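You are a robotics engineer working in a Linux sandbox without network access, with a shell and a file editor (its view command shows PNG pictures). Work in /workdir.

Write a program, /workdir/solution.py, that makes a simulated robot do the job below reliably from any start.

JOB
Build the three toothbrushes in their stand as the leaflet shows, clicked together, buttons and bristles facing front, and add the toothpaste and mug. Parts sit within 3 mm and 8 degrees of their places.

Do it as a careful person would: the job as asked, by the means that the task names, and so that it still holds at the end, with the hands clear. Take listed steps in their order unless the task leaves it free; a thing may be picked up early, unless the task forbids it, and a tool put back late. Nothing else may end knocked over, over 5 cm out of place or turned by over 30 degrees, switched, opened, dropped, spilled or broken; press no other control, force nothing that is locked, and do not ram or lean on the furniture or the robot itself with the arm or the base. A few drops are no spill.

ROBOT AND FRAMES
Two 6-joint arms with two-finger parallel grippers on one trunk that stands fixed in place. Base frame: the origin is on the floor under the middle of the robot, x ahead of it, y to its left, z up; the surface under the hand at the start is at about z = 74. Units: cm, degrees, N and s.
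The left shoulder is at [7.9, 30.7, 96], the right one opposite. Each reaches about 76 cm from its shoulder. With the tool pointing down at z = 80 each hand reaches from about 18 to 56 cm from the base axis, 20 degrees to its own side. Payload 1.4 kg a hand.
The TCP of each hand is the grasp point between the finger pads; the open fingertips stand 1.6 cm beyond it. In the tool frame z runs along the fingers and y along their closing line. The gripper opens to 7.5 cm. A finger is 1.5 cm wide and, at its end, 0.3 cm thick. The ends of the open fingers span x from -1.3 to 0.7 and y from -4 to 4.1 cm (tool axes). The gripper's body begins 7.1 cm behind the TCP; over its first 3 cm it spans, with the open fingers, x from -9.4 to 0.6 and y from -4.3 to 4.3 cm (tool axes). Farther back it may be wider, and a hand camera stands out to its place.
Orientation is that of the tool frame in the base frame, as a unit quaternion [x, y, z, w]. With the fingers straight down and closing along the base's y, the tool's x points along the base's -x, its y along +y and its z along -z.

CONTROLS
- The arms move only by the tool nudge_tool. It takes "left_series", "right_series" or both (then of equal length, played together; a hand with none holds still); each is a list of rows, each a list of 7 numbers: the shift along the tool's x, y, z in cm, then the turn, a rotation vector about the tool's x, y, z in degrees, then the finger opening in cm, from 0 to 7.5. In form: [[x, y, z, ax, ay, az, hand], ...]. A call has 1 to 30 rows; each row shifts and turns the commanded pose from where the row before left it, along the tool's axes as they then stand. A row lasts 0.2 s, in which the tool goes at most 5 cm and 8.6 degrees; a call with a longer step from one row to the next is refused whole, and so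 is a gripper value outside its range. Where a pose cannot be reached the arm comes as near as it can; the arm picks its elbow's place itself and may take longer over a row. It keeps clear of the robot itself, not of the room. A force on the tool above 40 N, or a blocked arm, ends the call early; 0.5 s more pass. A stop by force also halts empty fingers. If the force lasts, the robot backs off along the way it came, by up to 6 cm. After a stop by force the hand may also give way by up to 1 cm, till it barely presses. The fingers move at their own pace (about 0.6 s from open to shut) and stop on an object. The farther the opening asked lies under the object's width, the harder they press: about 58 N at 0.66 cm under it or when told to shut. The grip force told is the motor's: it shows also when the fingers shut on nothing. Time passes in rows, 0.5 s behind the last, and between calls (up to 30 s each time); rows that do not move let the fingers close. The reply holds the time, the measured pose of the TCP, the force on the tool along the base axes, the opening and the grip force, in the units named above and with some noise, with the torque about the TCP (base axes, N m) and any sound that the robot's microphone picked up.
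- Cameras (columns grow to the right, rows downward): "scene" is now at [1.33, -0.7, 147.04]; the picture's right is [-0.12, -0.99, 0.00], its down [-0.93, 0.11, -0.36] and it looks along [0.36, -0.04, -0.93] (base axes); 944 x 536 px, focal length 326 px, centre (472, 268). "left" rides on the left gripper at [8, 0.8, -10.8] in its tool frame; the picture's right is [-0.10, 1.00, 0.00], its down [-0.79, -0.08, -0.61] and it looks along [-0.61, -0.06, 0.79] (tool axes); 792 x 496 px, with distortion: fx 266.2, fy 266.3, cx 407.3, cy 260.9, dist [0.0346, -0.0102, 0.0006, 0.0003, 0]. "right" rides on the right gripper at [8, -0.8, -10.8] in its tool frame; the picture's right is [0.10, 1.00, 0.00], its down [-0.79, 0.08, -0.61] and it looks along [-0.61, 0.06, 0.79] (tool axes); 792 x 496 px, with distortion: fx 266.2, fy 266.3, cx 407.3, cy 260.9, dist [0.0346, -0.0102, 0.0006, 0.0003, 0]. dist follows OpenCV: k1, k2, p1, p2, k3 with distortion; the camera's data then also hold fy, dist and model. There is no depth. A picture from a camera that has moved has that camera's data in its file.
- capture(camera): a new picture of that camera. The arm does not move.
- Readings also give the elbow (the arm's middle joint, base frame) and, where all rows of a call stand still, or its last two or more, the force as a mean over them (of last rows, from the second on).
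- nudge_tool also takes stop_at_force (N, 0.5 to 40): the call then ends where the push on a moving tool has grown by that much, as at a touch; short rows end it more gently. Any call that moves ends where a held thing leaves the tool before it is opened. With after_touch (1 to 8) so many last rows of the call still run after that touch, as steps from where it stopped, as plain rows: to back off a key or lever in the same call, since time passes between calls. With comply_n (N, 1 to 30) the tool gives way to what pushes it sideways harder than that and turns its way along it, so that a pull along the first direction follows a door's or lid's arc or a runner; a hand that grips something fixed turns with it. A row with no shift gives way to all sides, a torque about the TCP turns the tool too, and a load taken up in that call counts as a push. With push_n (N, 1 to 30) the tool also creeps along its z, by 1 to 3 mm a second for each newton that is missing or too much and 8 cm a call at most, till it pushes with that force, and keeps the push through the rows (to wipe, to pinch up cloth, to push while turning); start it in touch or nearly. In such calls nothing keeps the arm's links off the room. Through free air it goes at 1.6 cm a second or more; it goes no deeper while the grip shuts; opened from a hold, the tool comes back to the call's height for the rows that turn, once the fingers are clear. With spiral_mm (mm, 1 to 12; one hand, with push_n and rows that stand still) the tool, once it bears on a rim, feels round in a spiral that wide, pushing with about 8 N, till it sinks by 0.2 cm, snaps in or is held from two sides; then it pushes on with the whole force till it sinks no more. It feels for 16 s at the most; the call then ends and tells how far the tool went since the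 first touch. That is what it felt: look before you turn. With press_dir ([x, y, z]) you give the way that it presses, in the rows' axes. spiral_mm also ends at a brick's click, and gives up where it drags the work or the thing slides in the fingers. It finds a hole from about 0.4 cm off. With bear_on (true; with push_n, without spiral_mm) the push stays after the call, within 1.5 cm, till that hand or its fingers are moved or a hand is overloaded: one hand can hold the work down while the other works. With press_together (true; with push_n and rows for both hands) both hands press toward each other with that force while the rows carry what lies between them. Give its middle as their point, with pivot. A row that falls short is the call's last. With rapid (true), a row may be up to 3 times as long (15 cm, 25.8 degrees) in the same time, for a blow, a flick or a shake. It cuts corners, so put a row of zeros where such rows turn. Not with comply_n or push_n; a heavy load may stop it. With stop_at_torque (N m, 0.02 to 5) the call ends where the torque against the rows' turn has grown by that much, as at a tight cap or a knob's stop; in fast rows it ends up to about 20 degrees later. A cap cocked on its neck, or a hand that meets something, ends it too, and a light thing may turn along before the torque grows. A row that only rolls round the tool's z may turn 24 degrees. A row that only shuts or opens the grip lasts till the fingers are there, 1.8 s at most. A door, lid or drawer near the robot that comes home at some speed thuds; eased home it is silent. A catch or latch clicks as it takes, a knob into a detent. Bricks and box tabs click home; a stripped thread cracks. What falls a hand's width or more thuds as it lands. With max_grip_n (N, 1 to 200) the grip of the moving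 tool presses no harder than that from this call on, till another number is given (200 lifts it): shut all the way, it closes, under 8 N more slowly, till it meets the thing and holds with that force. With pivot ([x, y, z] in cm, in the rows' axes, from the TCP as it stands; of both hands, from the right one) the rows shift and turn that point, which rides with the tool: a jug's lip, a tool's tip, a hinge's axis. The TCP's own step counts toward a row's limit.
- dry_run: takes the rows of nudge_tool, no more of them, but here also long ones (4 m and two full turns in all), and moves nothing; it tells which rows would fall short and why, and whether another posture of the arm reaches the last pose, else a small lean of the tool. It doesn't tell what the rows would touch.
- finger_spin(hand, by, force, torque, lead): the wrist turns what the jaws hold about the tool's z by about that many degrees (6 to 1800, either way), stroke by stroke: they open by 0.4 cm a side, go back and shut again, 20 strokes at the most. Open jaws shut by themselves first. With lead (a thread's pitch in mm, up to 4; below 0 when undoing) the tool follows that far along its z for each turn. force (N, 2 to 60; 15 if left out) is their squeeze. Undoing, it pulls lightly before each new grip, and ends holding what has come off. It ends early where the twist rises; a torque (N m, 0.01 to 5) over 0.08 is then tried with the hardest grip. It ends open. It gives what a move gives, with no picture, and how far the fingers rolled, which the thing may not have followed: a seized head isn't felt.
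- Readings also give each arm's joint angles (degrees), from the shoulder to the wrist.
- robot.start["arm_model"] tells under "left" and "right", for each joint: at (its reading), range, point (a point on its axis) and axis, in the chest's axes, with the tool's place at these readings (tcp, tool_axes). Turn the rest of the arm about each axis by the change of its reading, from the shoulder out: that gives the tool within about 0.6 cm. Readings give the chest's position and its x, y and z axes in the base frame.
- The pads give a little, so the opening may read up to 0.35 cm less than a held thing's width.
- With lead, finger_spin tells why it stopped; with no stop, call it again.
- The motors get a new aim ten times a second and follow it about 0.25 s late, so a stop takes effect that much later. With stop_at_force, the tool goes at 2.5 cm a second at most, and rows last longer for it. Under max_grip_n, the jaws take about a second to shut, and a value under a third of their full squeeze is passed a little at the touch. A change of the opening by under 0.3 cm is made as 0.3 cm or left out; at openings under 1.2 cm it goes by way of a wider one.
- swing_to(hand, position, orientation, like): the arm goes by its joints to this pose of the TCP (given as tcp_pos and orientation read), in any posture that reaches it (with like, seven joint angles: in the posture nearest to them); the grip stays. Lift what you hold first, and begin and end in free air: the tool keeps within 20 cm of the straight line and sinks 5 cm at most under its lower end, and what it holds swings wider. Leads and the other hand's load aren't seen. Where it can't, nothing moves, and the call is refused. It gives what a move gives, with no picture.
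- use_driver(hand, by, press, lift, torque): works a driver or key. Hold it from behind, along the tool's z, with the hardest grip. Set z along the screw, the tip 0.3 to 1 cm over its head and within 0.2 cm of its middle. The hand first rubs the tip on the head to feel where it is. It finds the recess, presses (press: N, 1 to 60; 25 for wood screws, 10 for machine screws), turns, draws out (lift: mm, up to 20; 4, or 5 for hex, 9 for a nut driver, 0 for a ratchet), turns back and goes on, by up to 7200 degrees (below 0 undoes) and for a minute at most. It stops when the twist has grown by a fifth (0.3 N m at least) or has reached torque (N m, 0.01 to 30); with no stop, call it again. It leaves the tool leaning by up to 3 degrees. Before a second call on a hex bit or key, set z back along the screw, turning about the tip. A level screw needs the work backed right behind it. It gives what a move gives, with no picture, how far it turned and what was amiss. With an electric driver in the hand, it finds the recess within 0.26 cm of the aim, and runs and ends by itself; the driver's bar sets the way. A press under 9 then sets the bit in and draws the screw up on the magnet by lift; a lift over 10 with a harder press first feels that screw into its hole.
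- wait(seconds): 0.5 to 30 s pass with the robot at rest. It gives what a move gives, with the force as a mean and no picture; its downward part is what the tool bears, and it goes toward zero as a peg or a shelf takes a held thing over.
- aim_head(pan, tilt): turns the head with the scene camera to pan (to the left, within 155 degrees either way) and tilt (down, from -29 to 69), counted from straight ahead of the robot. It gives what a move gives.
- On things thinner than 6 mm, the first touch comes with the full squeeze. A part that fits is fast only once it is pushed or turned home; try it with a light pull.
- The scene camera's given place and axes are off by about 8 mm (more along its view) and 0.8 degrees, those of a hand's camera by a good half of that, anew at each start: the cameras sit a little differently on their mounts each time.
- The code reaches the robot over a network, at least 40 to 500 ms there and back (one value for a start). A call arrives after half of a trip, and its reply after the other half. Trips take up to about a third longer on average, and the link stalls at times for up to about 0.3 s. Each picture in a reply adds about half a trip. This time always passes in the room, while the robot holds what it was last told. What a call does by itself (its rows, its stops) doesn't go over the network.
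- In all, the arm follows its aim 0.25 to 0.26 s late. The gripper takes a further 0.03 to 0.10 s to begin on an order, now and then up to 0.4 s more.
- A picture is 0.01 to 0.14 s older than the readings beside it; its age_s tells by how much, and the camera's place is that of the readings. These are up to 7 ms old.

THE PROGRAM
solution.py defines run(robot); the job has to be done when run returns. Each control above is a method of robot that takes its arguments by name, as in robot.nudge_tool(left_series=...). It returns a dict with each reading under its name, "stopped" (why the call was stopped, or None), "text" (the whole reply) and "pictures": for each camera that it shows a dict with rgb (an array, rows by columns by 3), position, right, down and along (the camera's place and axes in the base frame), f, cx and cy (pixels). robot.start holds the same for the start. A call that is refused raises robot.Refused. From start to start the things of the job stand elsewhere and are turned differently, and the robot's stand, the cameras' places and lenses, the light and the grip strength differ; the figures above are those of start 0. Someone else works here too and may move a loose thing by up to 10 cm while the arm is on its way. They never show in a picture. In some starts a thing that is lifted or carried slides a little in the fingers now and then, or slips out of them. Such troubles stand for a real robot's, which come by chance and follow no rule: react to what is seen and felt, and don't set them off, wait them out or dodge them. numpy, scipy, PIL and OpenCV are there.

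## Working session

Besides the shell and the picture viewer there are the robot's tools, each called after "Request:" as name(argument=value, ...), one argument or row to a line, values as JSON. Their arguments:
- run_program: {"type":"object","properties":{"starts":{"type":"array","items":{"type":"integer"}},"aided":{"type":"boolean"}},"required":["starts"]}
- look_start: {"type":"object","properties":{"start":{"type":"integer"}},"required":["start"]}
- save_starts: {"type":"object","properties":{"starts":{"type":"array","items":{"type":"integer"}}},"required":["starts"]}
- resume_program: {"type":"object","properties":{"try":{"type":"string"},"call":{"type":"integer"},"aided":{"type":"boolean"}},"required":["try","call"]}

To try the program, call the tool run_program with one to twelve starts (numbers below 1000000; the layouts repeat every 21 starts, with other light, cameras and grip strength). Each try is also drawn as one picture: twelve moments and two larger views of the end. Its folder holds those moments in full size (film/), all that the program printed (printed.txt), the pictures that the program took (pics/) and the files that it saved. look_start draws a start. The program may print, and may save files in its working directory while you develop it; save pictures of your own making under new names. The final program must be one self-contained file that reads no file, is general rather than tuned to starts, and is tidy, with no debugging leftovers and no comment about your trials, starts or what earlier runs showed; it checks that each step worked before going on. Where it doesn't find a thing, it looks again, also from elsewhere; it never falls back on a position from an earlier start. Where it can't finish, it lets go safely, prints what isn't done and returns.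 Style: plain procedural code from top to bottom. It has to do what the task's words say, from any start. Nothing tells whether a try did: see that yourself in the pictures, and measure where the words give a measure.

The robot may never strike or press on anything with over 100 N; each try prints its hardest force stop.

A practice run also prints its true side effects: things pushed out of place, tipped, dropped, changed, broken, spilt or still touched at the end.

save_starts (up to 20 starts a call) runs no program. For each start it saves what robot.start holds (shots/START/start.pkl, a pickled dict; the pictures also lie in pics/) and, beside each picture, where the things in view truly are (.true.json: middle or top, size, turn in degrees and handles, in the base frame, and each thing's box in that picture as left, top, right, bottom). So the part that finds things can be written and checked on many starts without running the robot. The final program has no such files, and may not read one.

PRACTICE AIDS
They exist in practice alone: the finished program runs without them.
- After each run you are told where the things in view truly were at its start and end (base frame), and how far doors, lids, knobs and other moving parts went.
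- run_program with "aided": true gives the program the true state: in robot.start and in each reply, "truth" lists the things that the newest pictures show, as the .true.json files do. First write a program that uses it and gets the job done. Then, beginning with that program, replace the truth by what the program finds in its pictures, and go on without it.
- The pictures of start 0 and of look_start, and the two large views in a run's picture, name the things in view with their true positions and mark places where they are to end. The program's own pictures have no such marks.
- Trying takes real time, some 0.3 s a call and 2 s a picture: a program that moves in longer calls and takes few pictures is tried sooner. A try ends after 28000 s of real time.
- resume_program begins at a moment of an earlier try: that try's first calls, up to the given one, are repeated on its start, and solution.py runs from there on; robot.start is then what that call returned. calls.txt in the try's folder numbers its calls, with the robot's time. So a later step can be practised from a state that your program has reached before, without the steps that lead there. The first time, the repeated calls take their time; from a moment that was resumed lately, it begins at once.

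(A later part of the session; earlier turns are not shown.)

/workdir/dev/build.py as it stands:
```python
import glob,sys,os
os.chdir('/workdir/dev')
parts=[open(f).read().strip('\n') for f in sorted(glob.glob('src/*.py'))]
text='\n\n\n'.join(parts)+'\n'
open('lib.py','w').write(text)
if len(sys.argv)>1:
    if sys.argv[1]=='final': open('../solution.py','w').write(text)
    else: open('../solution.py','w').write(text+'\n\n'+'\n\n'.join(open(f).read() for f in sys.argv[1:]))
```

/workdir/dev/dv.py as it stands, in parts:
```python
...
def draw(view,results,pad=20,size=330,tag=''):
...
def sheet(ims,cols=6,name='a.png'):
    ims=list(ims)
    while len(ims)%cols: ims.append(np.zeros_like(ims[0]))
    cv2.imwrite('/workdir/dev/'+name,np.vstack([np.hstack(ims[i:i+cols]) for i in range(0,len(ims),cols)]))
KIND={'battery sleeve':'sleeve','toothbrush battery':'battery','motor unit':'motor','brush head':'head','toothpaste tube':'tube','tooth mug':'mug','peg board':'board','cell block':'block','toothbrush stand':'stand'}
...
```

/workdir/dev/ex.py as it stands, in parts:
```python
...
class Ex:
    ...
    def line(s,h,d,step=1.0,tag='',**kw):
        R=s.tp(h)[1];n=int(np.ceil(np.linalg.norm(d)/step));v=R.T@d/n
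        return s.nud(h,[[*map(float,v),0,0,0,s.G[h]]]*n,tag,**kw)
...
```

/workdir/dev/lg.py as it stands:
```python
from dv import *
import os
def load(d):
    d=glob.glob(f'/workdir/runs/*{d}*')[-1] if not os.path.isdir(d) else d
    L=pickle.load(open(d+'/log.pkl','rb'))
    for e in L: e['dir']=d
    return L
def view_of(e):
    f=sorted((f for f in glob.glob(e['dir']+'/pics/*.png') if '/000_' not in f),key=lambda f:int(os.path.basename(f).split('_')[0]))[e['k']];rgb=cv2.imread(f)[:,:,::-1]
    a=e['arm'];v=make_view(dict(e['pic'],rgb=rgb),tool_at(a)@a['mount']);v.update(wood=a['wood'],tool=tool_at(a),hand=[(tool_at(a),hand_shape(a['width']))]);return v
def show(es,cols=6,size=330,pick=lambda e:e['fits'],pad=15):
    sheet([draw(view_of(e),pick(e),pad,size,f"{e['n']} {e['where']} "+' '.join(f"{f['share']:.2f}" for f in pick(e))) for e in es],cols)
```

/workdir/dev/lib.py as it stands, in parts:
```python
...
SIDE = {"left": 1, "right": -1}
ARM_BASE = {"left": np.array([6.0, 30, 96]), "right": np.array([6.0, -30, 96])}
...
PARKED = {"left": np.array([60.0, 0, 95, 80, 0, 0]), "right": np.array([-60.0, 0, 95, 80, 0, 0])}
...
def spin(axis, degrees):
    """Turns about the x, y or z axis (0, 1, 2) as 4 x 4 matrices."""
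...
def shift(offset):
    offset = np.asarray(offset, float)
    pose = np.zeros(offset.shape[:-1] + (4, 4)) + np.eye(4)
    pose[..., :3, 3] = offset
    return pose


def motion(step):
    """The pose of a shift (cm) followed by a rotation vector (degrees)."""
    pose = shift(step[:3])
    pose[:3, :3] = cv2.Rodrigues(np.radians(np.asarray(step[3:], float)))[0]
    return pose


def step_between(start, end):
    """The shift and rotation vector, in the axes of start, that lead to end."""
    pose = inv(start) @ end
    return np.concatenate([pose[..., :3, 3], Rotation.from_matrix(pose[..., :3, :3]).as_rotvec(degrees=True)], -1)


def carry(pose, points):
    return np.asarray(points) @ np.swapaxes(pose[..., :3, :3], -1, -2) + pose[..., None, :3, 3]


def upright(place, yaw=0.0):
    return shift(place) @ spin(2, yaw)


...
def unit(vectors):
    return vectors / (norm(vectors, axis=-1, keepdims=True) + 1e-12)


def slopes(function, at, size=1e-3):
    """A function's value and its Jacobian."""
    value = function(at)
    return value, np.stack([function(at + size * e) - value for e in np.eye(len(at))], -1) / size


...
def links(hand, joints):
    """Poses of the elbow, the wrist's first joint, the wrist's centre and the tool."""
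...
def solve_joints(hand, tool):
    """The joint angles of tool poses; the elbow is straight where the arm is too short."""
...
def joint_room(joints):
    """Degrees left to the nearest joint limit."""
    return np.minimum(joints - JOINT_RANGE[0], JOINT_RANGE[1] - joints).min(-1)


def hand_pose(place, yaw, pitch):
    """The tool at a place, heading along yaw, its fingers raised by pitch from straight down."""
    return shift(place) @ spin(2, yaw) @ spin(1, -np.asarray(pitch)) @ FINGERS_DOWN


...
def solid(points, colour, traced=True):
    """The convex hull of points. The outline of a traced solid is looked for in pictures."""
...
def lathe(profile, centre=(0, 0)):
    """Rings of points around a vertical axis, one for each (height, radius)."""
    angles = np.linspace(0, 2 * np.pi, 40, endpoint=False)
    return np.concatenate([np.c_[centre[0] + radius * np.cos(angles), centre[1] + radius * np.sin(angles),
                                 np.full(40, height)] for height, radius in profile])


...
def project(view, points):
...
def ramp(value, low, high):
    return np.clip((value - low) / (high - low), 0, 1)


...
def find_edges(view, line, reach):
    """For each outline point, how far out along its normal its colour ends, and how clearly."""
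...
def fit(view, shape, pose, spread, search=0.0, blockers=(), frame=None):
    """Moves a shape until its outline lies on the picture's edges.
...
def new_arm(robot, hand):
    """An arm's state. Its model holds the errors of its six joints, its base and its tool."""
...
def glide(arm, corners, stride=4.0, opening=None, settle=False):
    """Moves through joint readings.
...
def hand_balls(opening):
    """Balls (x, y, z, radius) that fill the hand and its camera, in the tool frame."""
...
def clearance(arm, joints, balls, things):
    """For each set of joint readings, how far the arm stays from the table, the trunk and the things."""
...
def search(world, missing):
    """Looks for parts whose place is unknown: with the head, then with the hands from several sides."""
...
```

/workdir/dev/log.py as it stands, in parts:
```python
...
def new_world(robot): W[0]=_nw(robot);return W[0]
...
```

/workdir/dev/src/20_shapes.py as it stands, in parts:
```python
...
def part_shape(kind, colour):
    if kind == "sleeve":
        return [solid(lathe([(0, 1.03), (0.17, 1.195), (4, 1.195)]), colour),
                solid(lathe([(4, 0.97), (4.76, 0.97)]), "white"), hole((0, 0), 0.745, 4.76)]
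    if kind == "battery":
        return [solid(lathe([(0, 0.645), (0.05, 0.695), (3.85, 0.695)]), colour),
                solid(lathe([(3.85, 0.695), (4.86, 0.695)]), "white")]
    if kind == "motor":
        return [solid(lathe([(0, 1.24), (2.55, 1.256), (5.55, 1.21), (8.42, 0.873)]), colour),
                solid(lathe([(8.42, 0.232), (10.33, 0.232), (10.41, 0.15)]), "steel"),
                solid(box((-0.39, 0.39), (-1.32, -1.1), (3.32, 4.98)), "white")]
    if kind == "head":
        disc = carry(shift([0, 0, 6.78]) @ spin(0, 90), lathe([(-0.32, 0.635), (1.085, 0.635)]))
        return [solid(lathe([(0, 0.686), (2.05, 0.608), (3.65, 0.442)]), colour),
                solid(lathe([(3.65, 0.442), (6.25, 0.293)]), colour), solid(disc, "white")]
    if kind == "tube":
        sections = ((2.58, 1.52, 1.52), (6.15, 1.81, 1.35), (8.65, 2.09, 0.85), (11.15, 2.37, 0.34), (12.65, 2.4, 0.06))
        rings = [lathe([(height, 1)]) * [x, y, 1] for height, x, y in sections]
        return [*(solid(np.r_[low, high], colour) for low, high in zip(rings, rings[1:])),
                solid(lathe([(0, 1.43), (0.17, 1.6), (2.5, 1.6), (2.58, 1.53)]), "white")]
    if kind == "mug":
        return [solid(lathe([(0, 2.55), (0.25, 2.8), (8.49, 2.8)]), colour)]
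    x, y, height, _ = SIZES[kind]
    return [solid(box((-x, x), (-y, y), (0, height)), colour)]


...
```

View /workdir/dev/a.png

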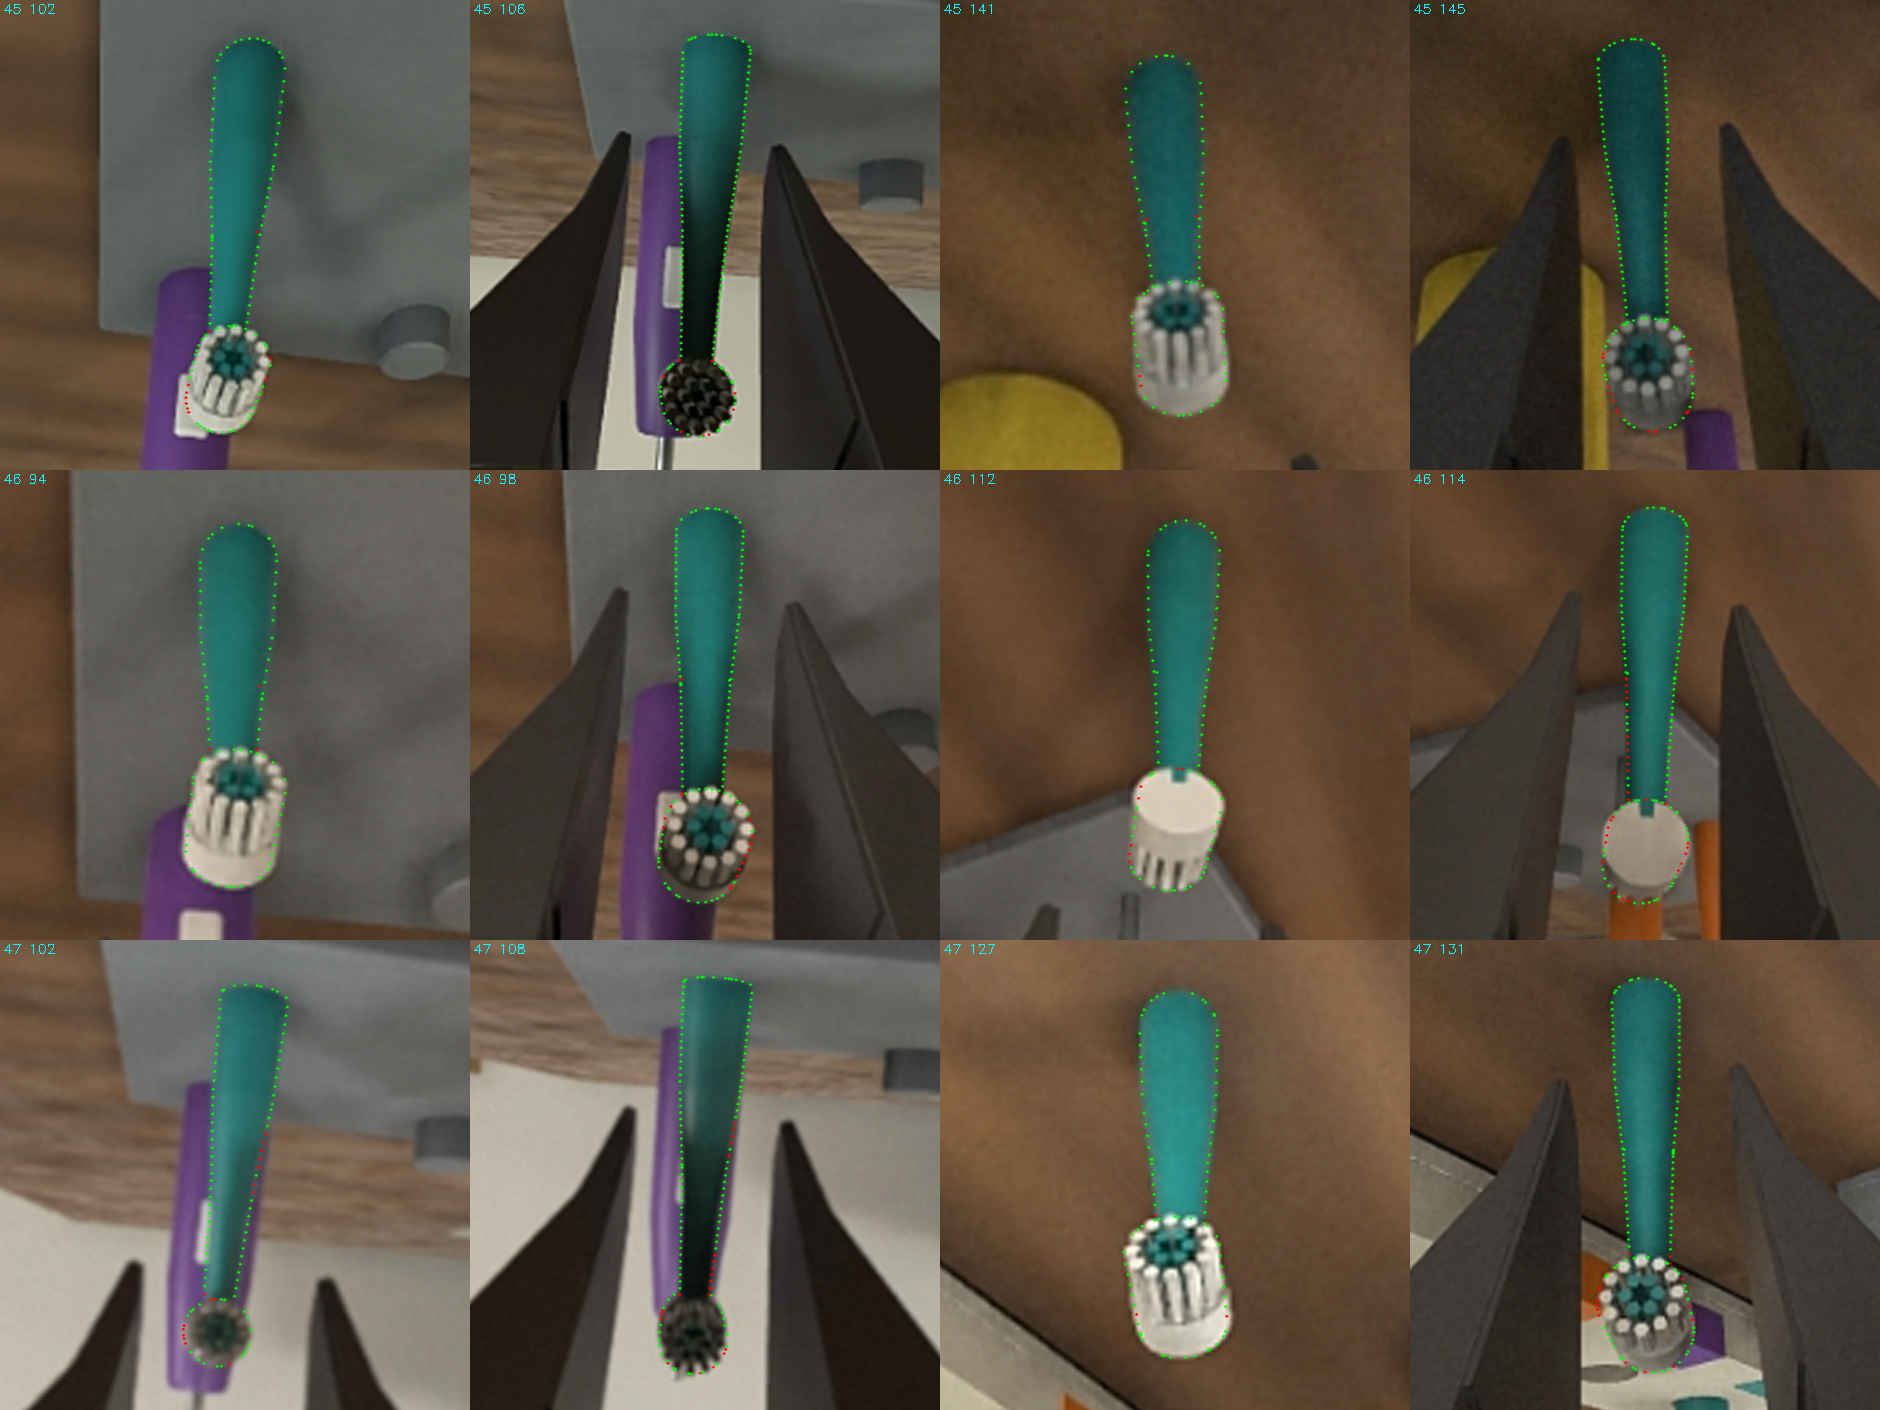

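```bash
cd /workdir/dev; cat > t38.py <<'EOF'
from lg import *
import collections
D=[d for d in sorted(glob.glob('/workdir/runs/01[1-7]*')) if os.path.exists(d+'/log.pkl')]
H=collections.defaultdict(list)
for d in D:
    seen=set()
    for e in load(d):
        for t in e.get('truth') or []:
            if t['name'] in KIND and t.get('tilt')==0 and t['foot_top_z'][0]>75.3 and (t['name'],*t['foot_top_z']) not in seen:
                seen.add((t['name'],*t['foot_top_z']));H[t['name']].append(t['foot_top_z'][1]-t['foot_top_z'][0])
for k,v in H.items(): print(k,len(v),np.mean(v).round(3),np.round(v,1)[:30])
e=load('017_start45')[-1];print([t for t in e['truth'] if t['name'] in('brush head','motor unit')][:2])
# bbox offsets of pegged parts against the board
O=collections.defaultdict(list)
for f in glob.glob('/workdir/shots/*/pics/*scene.true.json'):
    T=json.load(open(f));T=T if isinstance(T,list) else T.get('things',T)
    b=[t for t in T if t['name']=='peg board']
    if not b: continue
    B=upright([*b[0]['centre'][:2],74],b[0]['yaw'])
    for t in T:
        if t['name'] in('brush head','motor unit'):
            p=carry(inv(B),[t['centre']])[0];O[t['name']].append([abs(p[0]) if abs(p[0])>3 else np.nan,p[1],p[2],*t['foot_top_z'],*t['size']])
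for k,v in O.items(): print(k,len(v),np.nanmean(v,0).round(3).tolist())
EOF
python3 t38.py
```

```text
battery sleeve 36 4.814 [4.8 4.9 4.8 4.8 4.8 4.8 4.8 4.8 4.8 4.8 4.8 4.9 4.8 4.8 4.8 4.9 4.8 4.8 4.8 4.9 4.9 4.8 4.8 4.8 4.8 4.8 4.8 4.8 4.8 4.8]
toothbrush battery 26 5.015 [5.  5.  5.  5.  5.  5.1 5.  5.  5.  5.  5.  5.  5.1 5.  5.  5.  5.  5.  5.1 5.  5.  5.  5.1 5.  5.  5. ]
motor unit 36 10.425 [10.4 10.4 10.4 10.4 10.4 10.4 10.4 10.5 10.4 10.5 10.5 10.5 10.4 10.5 10.4 10.4 10.4 10.4 10.4 10.5 10.4 10.4 10.4 10.4 10.4 10.5 10.5 10.4 10.4 10.4]
brush head 45 7.484 [7.5 7.4 7.5 7.5 7.5 7.5 7.5 7.5 7.4 7.5 7.5 7.5 7.5 7.5 7.5 7.5 7.4 7.5 7.5 7.5 7.5 7.5 7.5 7.5 7.5 7.4 7.5 7.5 7.5 7.4]
tooth mug 8 8.537 [8.5 8.6 8.6 8.5 8.5 8.5 8.5 8.6]
toothpaste tube 5 12.64 [12.6 12.6 12.7 12.6 12.7]
[{'name': 'motor unit', 'centre': [45.7, 11.2, 84.0], 'size': [2.5, 2.5, 10.4], 'yaw': -82.0, 'tilt': 1, 'foot_top_z': [78.8, 89.2]}, {'name': 'brush head', 'centre': [45.4, 11.2, 92.3], 'size': [1.4, 1.8, 7.5], 'yaw': -83.0, 'tilt': 0, 'foot_top_z': [88.6, 96.1]}]
motor unit 30 [6.497, 3.501, 6.0, 74.8, 85.2, 2.5, 2.5, 10.4]
brush head 30 [6.497, -3.698, 4.5, 74.8, 82.3, 1.4, 1.8, 7.5]
```

```bash
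cd /workdir/dev; cat > t39.py <<'EOF'
from lg import *
import lib
def pts(p):
    r0,h1,r1,h2,r2,r3,zc,back,front,rb,rt=p
    D=shift([0,0,zc])@spin(0,90);rp=7.478-zc
    return [(lathe([(0,r0),(h1,r1),(h2,r2)]),'c'),(lathe([(h2,r2),(6.25,r3)]),'c'),(carry(D,lathe([(back,rp),(front,rp),(1.09,rt)])),'white')]
def shape(p,c): return [solid(x,c if k=='c' else k) for x,k in pts(p)]
p=np.array([0.686,2.05,0.608,3.65,0.442,0.293,6.79,-0.3,0.2,0.6,0.62])
V=[]
for d in sorted(glob.glob('/workdir/runs/01[3-7]*')):
    if not os.path.exists(d+'/log.pkl'): continue
    for e in load(d):
        if e['where']=='take' and not e['load'] and e['fits']:
            f=max([f for f in e['fits'] if f['by']!='see_board'],key=lambda f:f['share'])
            c=[t for t in e['things'] if t[0]=='head' and t[2] is not None and norm(t[2][:3,3]-f['pose'][:3,3])<1.5]
            if c and f['share']>0.8: V.append([view_of(e),c[0][1],f['pose'],e])
print(len(V))
for it in range(4):
    A=np.zeros((11,11));b=np.zeros(11);dz=[];ss=[]
    for v in V:
        view,c,pose,e=v;S=shape(p,c);sp=np.array([.7,.7,.5,.5,.5,1.5])
        r=fit(view,S,pose,sp,0,view['hand']);v[2]=pose=r['pose'];line=r['line']
        off,clear=find_edges(view,line,1.5);edges=line['pixels']+off[:,None]*line['normals']
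        eye=carry(inv(pose),[view['pose'][:3,3]])[0];which=np.where(line['colours']=='white',2,(line['points'][:,2]>p[3]).astype(int))
        # tangent planes
        J=np.stack([(project(view,carry(pose,line['points']+1e-3*k))-line['pixels']) for k in np.eye(3)],-1)/1e-3
        g=np.einsum('ni,nij->nj',line['normals'],J)
        def res(x):
            P=pts(p+x[7:]);M=motion(x[:6]);out=np.zeros(len(g))
            for k in range(3):
                m=which==k;out[m]=(g[m]@carry(M,P[k][0]).T).max(1)-(g[m]*line['points'][m]).sum(1)
            return out-off+x[6]
        m,Jx=slopes(res,np.zeros(18),2e-2);w=ramp(clear,.1,.35)/(1+(m/.5)**2)*(1+line['weights']*len(m))/2
        H=Jx.T@(Jx*w[:,None])/0.3**2;H[:7,:7]+=np.diag(np.r_[sp,0.3]**-2.);G=Jx.T@(w*m)/0.3**2
        K=H[7:,:7]@inv(H[:7,:7]);A+=H[7:,7:]-K@H[:7,7:];b+=G[7:]-K@G[:7];ss.append(np.sqrt((w*m*m).sum()/w.sum()))
    p=p-np.linalg.solve(A+np.diag([4e3,1e2,4e3,1e2,1e3,1e3,1e3,1e2,1e2,1e2,1e2]),b);print(p.round(3).tolist(),np.mean(ss).round(3))
EOF
python3 t39.py
```

```text
38
[0.653, 1.911, 0.623, 3.687, 0.393, 0.218, 6.812, -0.262, 0.2, 0.6, 0.548] 2.082
[0.605, 1.773, 0.622, 3.678, 0.352, 0.117, 6.807, -0.246, 0.079, 0.6, 0.528] 2.401
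[0.554, 1.699, 0.609, 3.683, 0.293, -0.022, 6.82, -0.228, -0.07, 0.6, 0.501] 5.724
[0.491, 1.564, 0.604, 3.616, 0.206, 0.153, 6.811, -0.136, -0.061, 0.6, 0.528] 9.11
```

```bash
cd /workdir/dev; python3 - <<'EOF'
s=open('t39.py').read()
s=s.replace("import lib\n","import lib,inspect\nexec(inspect.getsource(lib.outline).replace('dict(points=points[seen],','dict(outward=outward[seen],points=points[seen],'),lib.__dict__)\n")
s=s.replace("g=np.einsum('ni,nij->nj',line['normals'],J)","g=line['outward']*np.einsum('ni,nij,nj->n',line['normals'],J,line['outward'])[:,None]")
open('t39.py','w').write(s)
EOF
python3 t39.py
```

```text
38
[0.682, 2.14, 0.615, 3.761, 0.422, 0.308, 6.794, -0.304, 0.199, 0.6, 0.615] 0.467
[0.682, 2.36, 0.613, 3.954, 0.381, 0.343, 6.797, -0.318, 0.208, 0.6, 0.61] 0.441
[0.684, 2.407, 0.611, 3.959, 0.38, 0.347, 6.798, -0.325, 0.211, 0.6, 0.606] 0.456
[0.685, 2.533, 0.607, 4.185, 0.335, 0.391, 6.8, -0.326, 0.206, 0.6, 0.601] 0.47
```

```bash
cd /workdir/dev; cat >> t39.py <<'EOF'
p=np.array([0.684, 2.3, 0.613, 3.95, 0.385, 0.34, 6.798, -0.322, 0.21, 0.6, 0.605])
R=[]
for v in V:
    view,c,pose,e=v;r=fit(view,shape(p,c),pose,sp,0,view['hand']);line=r['line'];off,clear=find_edges(view,line,1.5)
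    k=norm(carry(pose,line['points'])-view['pose'][:3,3],axis=1)/266;m=(line['colours']!='white')&(clear>.3)&(abs(line['points'][:,0])>0.25)
    R+=list(zip(line['points'][m,2],((off-r['blur'])*k)[m],np.hypot(*line['points'][m,:2].T)))
R=np.array(R)
for z in np.arange(0,6.3,.3):
    m=(R[:,0]>=z)&(R[:,0]<z+.3);print(round(z+.15,2),m.sum(),np.median(R[m,1]).round(3),(np.median(R[m,1])+np.median(R[m,2])).round(3))
EOF
sed -i 's/for it in range(4):/sp=np.array([.7,.7,.5,.5,.5,1.5])\nfor it in range(0):/' t39.py; python3 t39.py
```

```text
38
0.15 410 0.0 0.683
0.45 117 0.003 0.673
0.75 117 0.003 0.664
1.05 117 0.0 0.652
1.35 115 -0.002 0.641
1.65 116 -0.004 0.629
1.95 119 -0.006 0.618
2.25 137 -0.014 0.6
2.55 125 -0.009 0.569
2.85 130 0.002 0.538
3.15 135 0.011 0.503
3.45 129 0.024 0.476
3.75 133 0.034 0.445
4.05 199 0.036 0.419
4.35 145 0.013 0.391
4.65 144 0.003 0.374
4.95 127 -0.001 0.365
5.25 123 -0.001 0.358
5.55 108 -0.004 0.35
5.85 62 -0.009 0.34
6.15 15 -0.021 0.323
```

```bash
cd /workdir/dev; python3 - <<'EOF'
s=open('src/20_shapes.py').read()
old=s[s.index('        disc = carry('):s.index('    if kind == "tube"')]
new='''        disc = carry(shift([0, 0, 6.8]) @ spin(0, 90), lathe([(-0.32, 0.68), (0.21, 0.68), (1.09, 0.605)]))
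        return [solid(lathe([(0, 0.688), (2.1, 0.615), (4.4, 0.385)]), colour),
                solid(lathe([(4.4, 0.385), (6.25, 0.335)]), colour), solid(disc, "white")]
'''
open('src/20_shapes.py','w').write(s.replace(old,new))
EOF
python3 build.py; python3 t33.py head 017_start45 017_start46 017_start47 014_start44 014_start46 013_start24 013_start39
cat > t40.py <<'EOF'
from lg import *
V=[]
for d in sorted(glob.glob('/workdir/runs/01[3-7]*')):
    if not os.path.exists(d+'/log.pkl'): continue
    for e in load(d):
        if e['where']=='take' and not e['load'] and e['fits']:
            f=max([f for f in e['fits'] if f['by']!='see_board'],key=lambda f:f['share'])
            c=[t for t in e['things'] if t[0]=='motor' and t[2] is not None and norm(t[2][:3,3]-f['pose'][:3,3])<1.5]
            if c and f['share']>0.7: V.append([view_of(e),c[0][1],f['pose'],e])
        if e['where']=='line_up' and e['load'][0]=='head' and e['fits'][-1]['by']=='see_seat' and e['fits'][-1]['share']>.6 and e['fits'][-2]['by']=='see_seat':
            V.append([view_of(e),e['load'][1],e['fits'][-1]['pose'],e])
print(len(V));R=[];ims=[]
for view,c,pose,e in V:
    B=view['hand']+([(view['tool']@e['load'][2],part_shape('head',c))] if e['load'] else [])
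    r=fit(view,part_shape('motor',c),pose,np.array([.7,.7,.5,.5,.5,1.5]),0,B);line=r['line'];off,clear=find_edges(view,line,2)
    if e['load']: ims.append(draw(view,[r],14,470,str(e['n'])))
    k=norm(carry(pose,line['points'])-view['pose'][:3,3],axis=1)/266;m=(line['colours']!='white')&(clear>.3)
    ax=unit(project(view,carry(pose,line['points']+[0,0,.01]))-line['pixels']);side=(ax*line['normals']).sum(1)
    R+=list(zip(line['points'][m,2],((off-r['blur'])*k)[m],np.hypot(*line['points'][m,:2].T),side[m],(line['colours']=='steel')[m]))
R=np.array(R)
for z in np.arange(0,10.5,.5):
    for st in (0,1):
      m=(R[:,0]>=z)&(R[:,0]<z+.5)&(abs(R[:,3])<.4)&(R[:,4]==st)
      if m.sum()>5: print(round(z+.25,2),st,m.sum(),np.median(R[m,1]).round(3),(np.median(R[m,1])+np.median(R[m,2])).round(3))
for n,m in (('foot',(R[:,0]<.1)&(R[:,3]<-.6)),('shoulder',(abs(R[:,0]-8.42)<.1)&(R[:,3]>.6)),('top',(R[:,0]>10.2)&(R[:,3]>.6))): print(n,m.sum(),np.median(R[m,1]))
sheet(ims[-12:],4)
EOF
python3 t40.py
```

```text
017_start45 109 head teal right pitch 44 [1, 1] [ 0.46  0.   -0.28  1.22]
017_start45 148 head teal left pitch 20 [1, 1] [ 0.26 -0.04 -0.1  -0.57]
017_start46 117 head teal right pitch 20 [1, 1] [ 0.07 -0.02 -0.05 -0.56]
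017_start47 111 head teal right pitch 54 [1, 1] [ 0.19 -0.07 -0.07  0.15]
017_start47 134 head teal left pitch 20 [1, 1] [ 0.21 -0.05 -0.17 -0.27]
014_start44 491 head teal left pitch 54 [1, 1] [0.15 0.12 0.01 0.79]
014_start46 342 head teal right pitch 21 [1, 1] [ 0.09 -0.01 -0.07  0.42]
014_start46 383 head purple right pitch 20 [1, 1] [ 0.11  0.03 -0.03 -0.67]
014_start46 429 head orange left pitch 30 [1, 1] [-0.06  0.01  0.06  1.07]
014_start46 492 head orange left pitch 30 [1, 1] [-0.09 -0.04  0.1  -7.91]
head 10 mean [ 0.14 -0.01 -0.06 -0.63] rms [0.2  0.05 0.12 2.59]
87
0.25 0 329 -0.001 1.239
0.75 0 166 0.002 1.247
1.25 0 176 0.004 1.251
1.75 0 186 -0.003 1.248
2.25 0 188 -0.01 1.244
2.75 0 216 -0.016 1.237
3.25 0 176 -0.013 1.232
3.75 0 157 -0.007 1.231
4.25 0 143 -0.003 1.227
4.75 0 146 0.001 1.223
5.25 0 154 0.003 1.218
5.75 0 229 -0.001 1.19
6.25 0 165 0.001 1.127
6.75 0 176 0.004 1.075
7.25 0 160 0.005 1.017
7.75 0 156 0.009 0.962
8.25 0 240 -0.003 0.873
8.25 1 35 -0.008 0.224
8.75 1 248 0.012 0.244
9.25 1 363 0.016 0.248
9.75 1 343 0.014 0.246
10.25 1 252 0.006 0.238
foot 415 -0.0003581257972716634
shoulder 224 -0.008202457299325144
top 103 -0.016968842023911954
```

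View /workdir/dev/a.png

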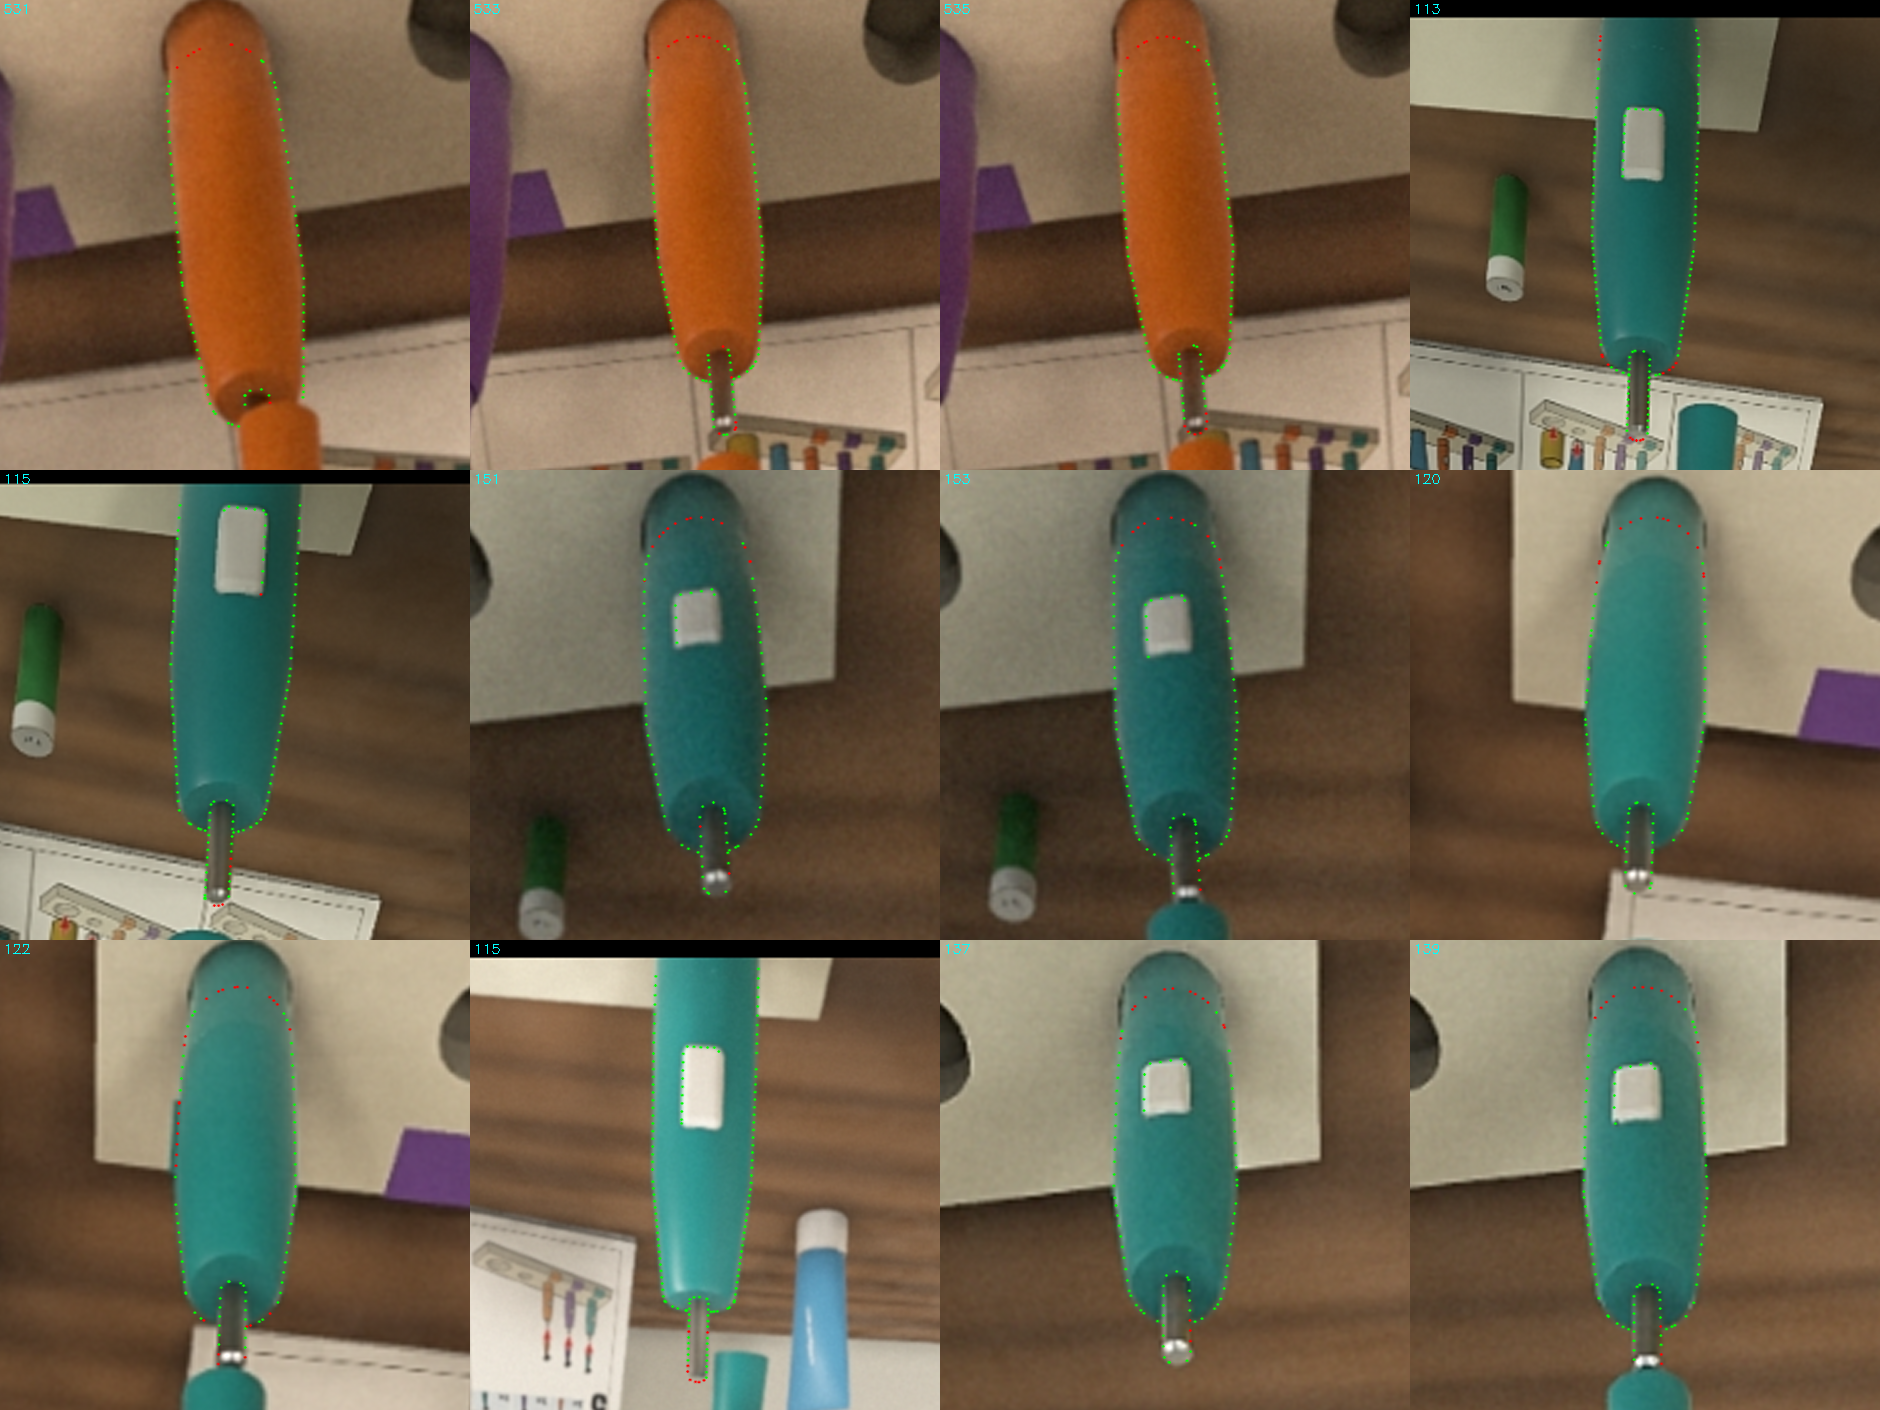

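```bash
cd /workdir/dev; cat > x6.py <<'EOF'
FINAL=False
def _run(robot):
    world=new_world(robot);world['arms']={h:new_arm(robot,h) for h in SIDE};out=[];rng=np.random.default_rng(0)
    for h,arm in world['arms'].items(): glide(arm,[PARKED[h]])
    for h,arm in world['arms'].items():
        n=0;s=SIDE[h]
        while n<(600 if h=='left' else 300):
            p=np.array([rng.uniform(20,42),s*rng.uniform(-22,55),rng.uniform(76,96)]);d=p-ARM_BASE[h]
            T=hand_pose(p,np.degrees(np.arctan2(d[1],d[0]))+rng.uniform(-110,110),rng.uniform(-35,62));q=solve_joints(h,T)
            if joint_room(q)<2 or clearance(arm,q[None],hand_balls(4),[])[0]<-2 or (q[2]<120 and abs(q[0])<60 and rng.random()<.85): continue
            n+=1;mid=q.copy();mid[1:3]=[10,100];mid[3]=70
            P=links(h,np.r_[np.linspace(arm['aim'],mid,5),np.linspace(mid,q,5)[1:]])[3]
            try: t=robot.r.dry_run(**{h+'_series':[[*step_between(a,b).tolist(),4] for a,b in zip(P,P[1:])]})['text']
            except robot.Refused as e: t='REFUSED '+str(e)
            out.append((h,q,t))
    _pk.dump(out,open('dry.pkl','wb'))
EOF
python3 build.py log.py hooks.py x6.py
```

```text
(no output)
```

Request:
run_program(
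  starts=[45],
)

```text
start 45: the program ran to its end; ended at 247 s after 902 calls; force stops 0; side effects: none; picture: runs/021_start45/film.png
truly, at the start (base frame, cm): toothbrush stand middle [46.8, -2.4, 75.4], turned -83.0 degrees; battery sleeve middle [61.3, 13.0, 76.4], turned 161.0 degrees; toothbrush battery middle [25.5, 11.6, 76.5], turned -44.0 degrees; battery sleeve middle [49.6, 40.8, 76.4], turned 60.0 degrees; toothbrush battery middle [31.3, 24.9, 76.5], turned 168.0 degrees; battery sleeve middle [56.8, 28.7, 76.4], turned 133.0 degrees; toothbrush battery middle [55.8, 6.1, 76.5], turned 105.0 degrees; toothpaste tube middle [35.7, 43.3, 80.3], turned -147.0 degrees; tooth mug middle [47.3, 25.1, 78.2], turned 7.0 degrees; motor unit middle [47.0, -36.3, 80.0], turned -92.0 degrees; brush head middle [39.6, -42.5, 78.5], turned -92.0 degrees; motor unit middle [46.8, -42.8, 80.0], turned -92.0 degrees; brush head middle [40.1, -29.5, 78.5], turned -92.0 degrees; motor unit middle [47.3, -29.8, 80.0], turned -92.0 degrees; brush head middle [39.8, -36.0, 78.5], turned -92.0 degrees; peg board middle [43.5, -36.2, 75.3], turned -92.0 degrees
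truly, at the end (base frame, cm): toothbrush stand middle [46.8, -2.4, 75.4], turned -83.0 degrees; battery sleeve middle [61.3, 13.0, 76.4], turned 161.0 degrees; toothbrush battery middle [25.5, 11.6, 76.5], turned -44.0 degrees; battery sleeve middle [49.6, 40.8, 76.4], turned 60.0 degrees; toothbrush battery middle [31.3, 24.9, 76.5], turned 168.0 degrees; battery sleeve middle [56.8, 28.7, 76.4], turned 133.0 degrees; toothbrush battery middle [55.8, 6.1, 76.5], turned 105.0 degrees; toothpaste tube middle [35.7, 43.3, 80.3], turned -147.0 degrees; tooth mug middle [47.3, 25.1, 78.2], turned 7.0 degrees; motor unit middle [47.0, -36.3, 80.0], turned -92.0 degrees; brush head middle [39.6, -42.5, 78.5], turned -92.0 degrees; motor unit middle [46.8, -42.8, 80.0], turned -92.0 degrees; brush head middle [40.1, -29.5, 78.5], turned -92.0 degrees; motor unit middle [47.3, -29.8, 80.0], turned -92.0 degrees; brush head middle [39.8, -36.0, 78.5], turned -92.0 degrees; peg board middle [43.5, -36.2, 75.3], turned -92.0 degrees
```

```bash
cd /workdir/dev; cat > t41.py <<'EOF'
from lg import *
import re,collections
D=pickle.load(open('/workdir/runs/021_start45/dry.pkl','rb'))
print(collections.Counter(re.sub(r'[\d.]+','#',t)[:110] for h,q,t in D).most_common(12))
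bad=[];good=[]
for h,q,t in D:
    e,k,w,T=links(h,q);s=np.array([1,SIDE[h],1]);arm=dict(hand=h,model=np.zeros(18))
    row=np.r_[q*[SIDE[h],1,1,1,SIDE[h],SIDE[h]],k[:3,3]*s,w[:3,3]*s,T[:3,3]*s,carry(T,[[8,0,-10.8]])[0]*s,clearance(arm,q[None],hand_balls(4),[])[0]]
    (bad if 'row 8:' in t else good).append((h,row,t))
print(len(bad),len(good))
np.set_printoptions(precision=0,linewidth=250)
for h,r,t in sorted(bad,key=lambda b:b[1][0])[::3]: print(h[0],r[:6],r[6:9],r[9:12],r[12:15],r[15:18],round(r[18],1),re.findall(r'row 8: ([^;]*); short by ([\d.]+)',t))
pickle.dump((bad,good),open('dry2.pkl','wb'))
EOF
python3 t41.py
```

```text
[('every row is in reach', 826), ("left hand would fall short: row # (row #: the arm would meet the robot's body; short by # cm and # degrees; no", 30), ("right hand would fall short: row # (row #: the arm would meet the robot's body; short by # cm and # degrees; n", 19), ("left hand would fall short: row #, # (row #: the arm would meet the robot's body; short by # cm and # degrees;", 15), ("right hand would fall short: row #, # (row #: the arm would meet the robot's body; short by # cm and # degrees", 6), ("right hand would fall short: row #, #, # (row #: the arm would meet the robot's body; short by # cm and # degr", 2), ("left hand would fall short: row # (row #: the arm would meet the robot's body; short by # cm and # degrees; an", 1), ("left hand would fall short: row #, #, # (row #: the arm would meet the robot's body; short by # cm and # degre", 1)]
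50 850
l [-78.  67.  44.  74.  11. -69.] [ 17. -20. 104.] [ 17. -20.  96.] [ 23. -15.  81.] [ 28. -12.  93.] 2.5 [("the arm would meet the robot's body", '4.1')]
l [-73.  39. 101.  48.  22. -68.] [ 17.  -7. 101.] [17. -6. 94.] [25.  0. 81.] [28.  2. 94.] -0.5 [("the arm would meet the robot's body", '4.4')]
r [-71.  36.  82.  44. -12. -33.] [ 20. -10. 111.] [ 21. -12. 104.] [ 20. -14.  87.] [23. -3. 94.] 1.1 [("the arm would meet the robot's body", '1.3')]
r [ -67.   65.   53.   67.  -17. -107.] [ 25. -17. 101.] [ 25. -16.  94.] [ 24. -16.  77.] [ 35. -15.  84.] 1.0 [("the arm would meet the robot's body", '1.8')]
l [-66.  46.  90.  49.   9. -60.] [ 23.  -9. 101.] [23. -8. 94.] [27. -2. 78.] [31.  3. 90.] 2.2 [("the arm would meet the robot's body", '4.6')]
l [ -60.   28.  123.   31.   -6. -103.] [ 22.   3. 101.] [22.  3. 94.] [24.  4. 77.] [33.  6. 86.] 1.0 [("the arm would meet the robot's body", '3.7')]
r [-56.  -1. 157.   8.  27.  58.] [ 16.  16. 102.] [17. 14. 95.] [21. 15. 79.] [ 9. 13. 84.] 2.9 [("the arm would meet the robot's body", '3.0')]
l [-50.  10. 134.  26. -27. -70.] [ 22.  10. 106.] [23.  9. 98.] [21.  6. 82.] [28. 16. 87.] 4.9 [("the arm would meet the robot's body", '1.4')]
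l [-47.  10. 142.  23.  -4. -42.] [ 22.  13. 103.] [22. 13. 96.] [22. 15. 79.] [22. 24. 89.] 3.0 [("the arm would meet the robot's body", '1.0')]
r [-39.   3. 144.  48.  23. -55.] [ 23.  16. 105.] [22. 17. 98.] [23. 29. 85.] [23. 31. 99.] 9.5 [("the arm would meet the robot's body", '0.4')]
r [-19.   3. 161.  -7.   5.  12.] [ 21.  25. 100.] [24. 24. 93.] [26. 24. 76.] [14. 25. 83.] 0.8 [("the arm would meet the robot's body", '3.3')]
l [ -5.  -4. 161.   6.  10.  29.] [ 21.  29. 102.] [23. 28. 95.] [25. 29. 78.] [15. 24. 85.] 2.5 [("the arm would meet the robot's body", '1.2')]
r [ -4. -10. 148.  37.   1.  13.] [ 24.  29. 108.] [ 25.  29. 100.] [22. 28. 84.] [13. 27. 94.] 7.9 [("the arm would meet the robot's body", '1.9')]
r [ 19. -30. 150.  38.  -4.  -9.] [ 18.  34. 112.] [ 21.  35. 105.] [23. 35. 88.] [12. 34. 95.] 12.4 [("the arm would meet the robot's body", '1.9')]
l [ 40.  -2. 162.  12. -38. -77.] [ 18.  40. 101.] [18. 40. 94.] [24. 36. 78.] [14. 44. 82.] 3.0 [("the arm would meet the robot's body", '0.6')]
l [ 54.   2. 152.  26.  -4.  87.] [ 17.  45. 103.] [17. 45. 96.] [22. 42. 79.] [27. 37. 91.] 3.7 [("the arm would meet the robot's body", '4.2')]
l [  62.   15.  144.   29.  -32. -106.] [ 17.  50. 101.] [16. 50. 93.] [20. 46. 77.] [11. 54. 82.] 1.4 [("the arm would meet the robot's body", '2.1')]
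```

```bash
cd /workdir/dev; cat > t42.py <<'EOF'
from lg import *
import re
D=pickle.load(open('/workdir/runs/021_start45/dry.pkl','rb'))
Q=np.array([q*[SIDE[h],1,1,1,SIDE[h],SIDE[h]] for h,q,t in D]);Y=np.array([bool(re.search(r'short: row [\d, ]*8 \(',t)) for h,q,t in D]);print(Y.sum())
e,k,w,T=links('left',Q);e,k,w=e[:,:3,3],k[:,:3,3],w[:,:3,3];sh=ARM_BASE['left']+2*np.c_[np.cos(np.radians(Q[:,0])),np.sin(np.radians(Q[:,0])),0*Q[:,0]]
P=dict(e=e,k=k,w=w,ek=(e+k)/2,ekk=(e+3*k)/4,se=(e+sh)/2,**{n:carry(T,[p])[:,0] for n,p in dict(tcp=[0,0,0],cam=[8,0,-10.8],body=[-4.4,0,-9],back=[-9,0,-9]).items()})
def seg(p,a,b):
    d=b-a;t=np.clip(((p-a)*d).sum(-1)/(d*d).sum(-1),0,1);return norm(p-a-t[...,None]*d,axis=-1)
F={}
for n,p in P.items():
    F[n+'_axis']=norm(p[:,:2],axis=1);F[n+'_x']=p[:,0];F[n+'_sh']=norm(p-ARM_BASE['left'],axis=1);F[n+'_bar']=seg(p,np.array([0,-30,96.]),np.array([0,30,96.]));F[n+'_bar2']=seg(p,np.array([6,-30,92.]),np.array([6,30,92.]))
    F[n+'_fore']=seg(p,e,k);F[n+'_up']=seg(p,sh,e);F[n+'_shxy']=norm(p[:,:2]-[6,30],axis=1)
for i in range(6): F[f'q{i}']=Q[:,i];F[f'-q{i}']=-Q[:,i]
left=np.ones(len(Y),bool)
for _ in range(6):
    best=max(((Y[left&(f<=t)].sum()-0.35*(~Y)[left&(f<=t)].sum(),n,t) for n,f in F.items() for t in f[Y&left]),default=None)
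    if not best: break
    _,n,t=best;m=left&(F[n]<=t);print(n,round(t,1),'bad',Y[m].sum(),'good',(~Y)[m].sum());left&=~m
print('left bad',Y[left].sum(),left.sum())
np.set_printoptions(precision=0,linewidth=250)
for q,t in zip(Q[left&Y],np.array([d[2] for d in D])[left&Y]): print(q,t[27:130])
EOF
python3 t42.py
```

```text
74
w_bar2 17.7 bad 53 good 33
cam_up 6.5 bad 3 good 1
back_x 16.3 bad 4 good 5
back_bar2 14.5 bad 6 good 10
se_fore 7.4 bad 3 good 4
body_x 19.5 bad 1 good 5
left bad 4 772
[ 49.   3. 151.   5.  -4. -10.]  row 8 (row 8: the arm would meet the robot's body; short by 0.6 cm and 1.0 degrees; no clear posture r
[  48.    8.  152.   27.  -40. -102.]  row 8 (row 8: the arm would meet the robot's body; short by 1.6 cm and 1.0 degrees; no clear posture r
[ 38.   8. 151.  -1.   1.   3.] : row 8 (row 8: the arm would meet the robot's body; short by 1.5 cm and 2.0 degrees; no clear posture 
[-62.  43. 102. -11. -38. -31.] : row 7, 8 (row 7: the arm would meet the robot's body; short by 4.1 cm and 7.0 degrees; another postur
```

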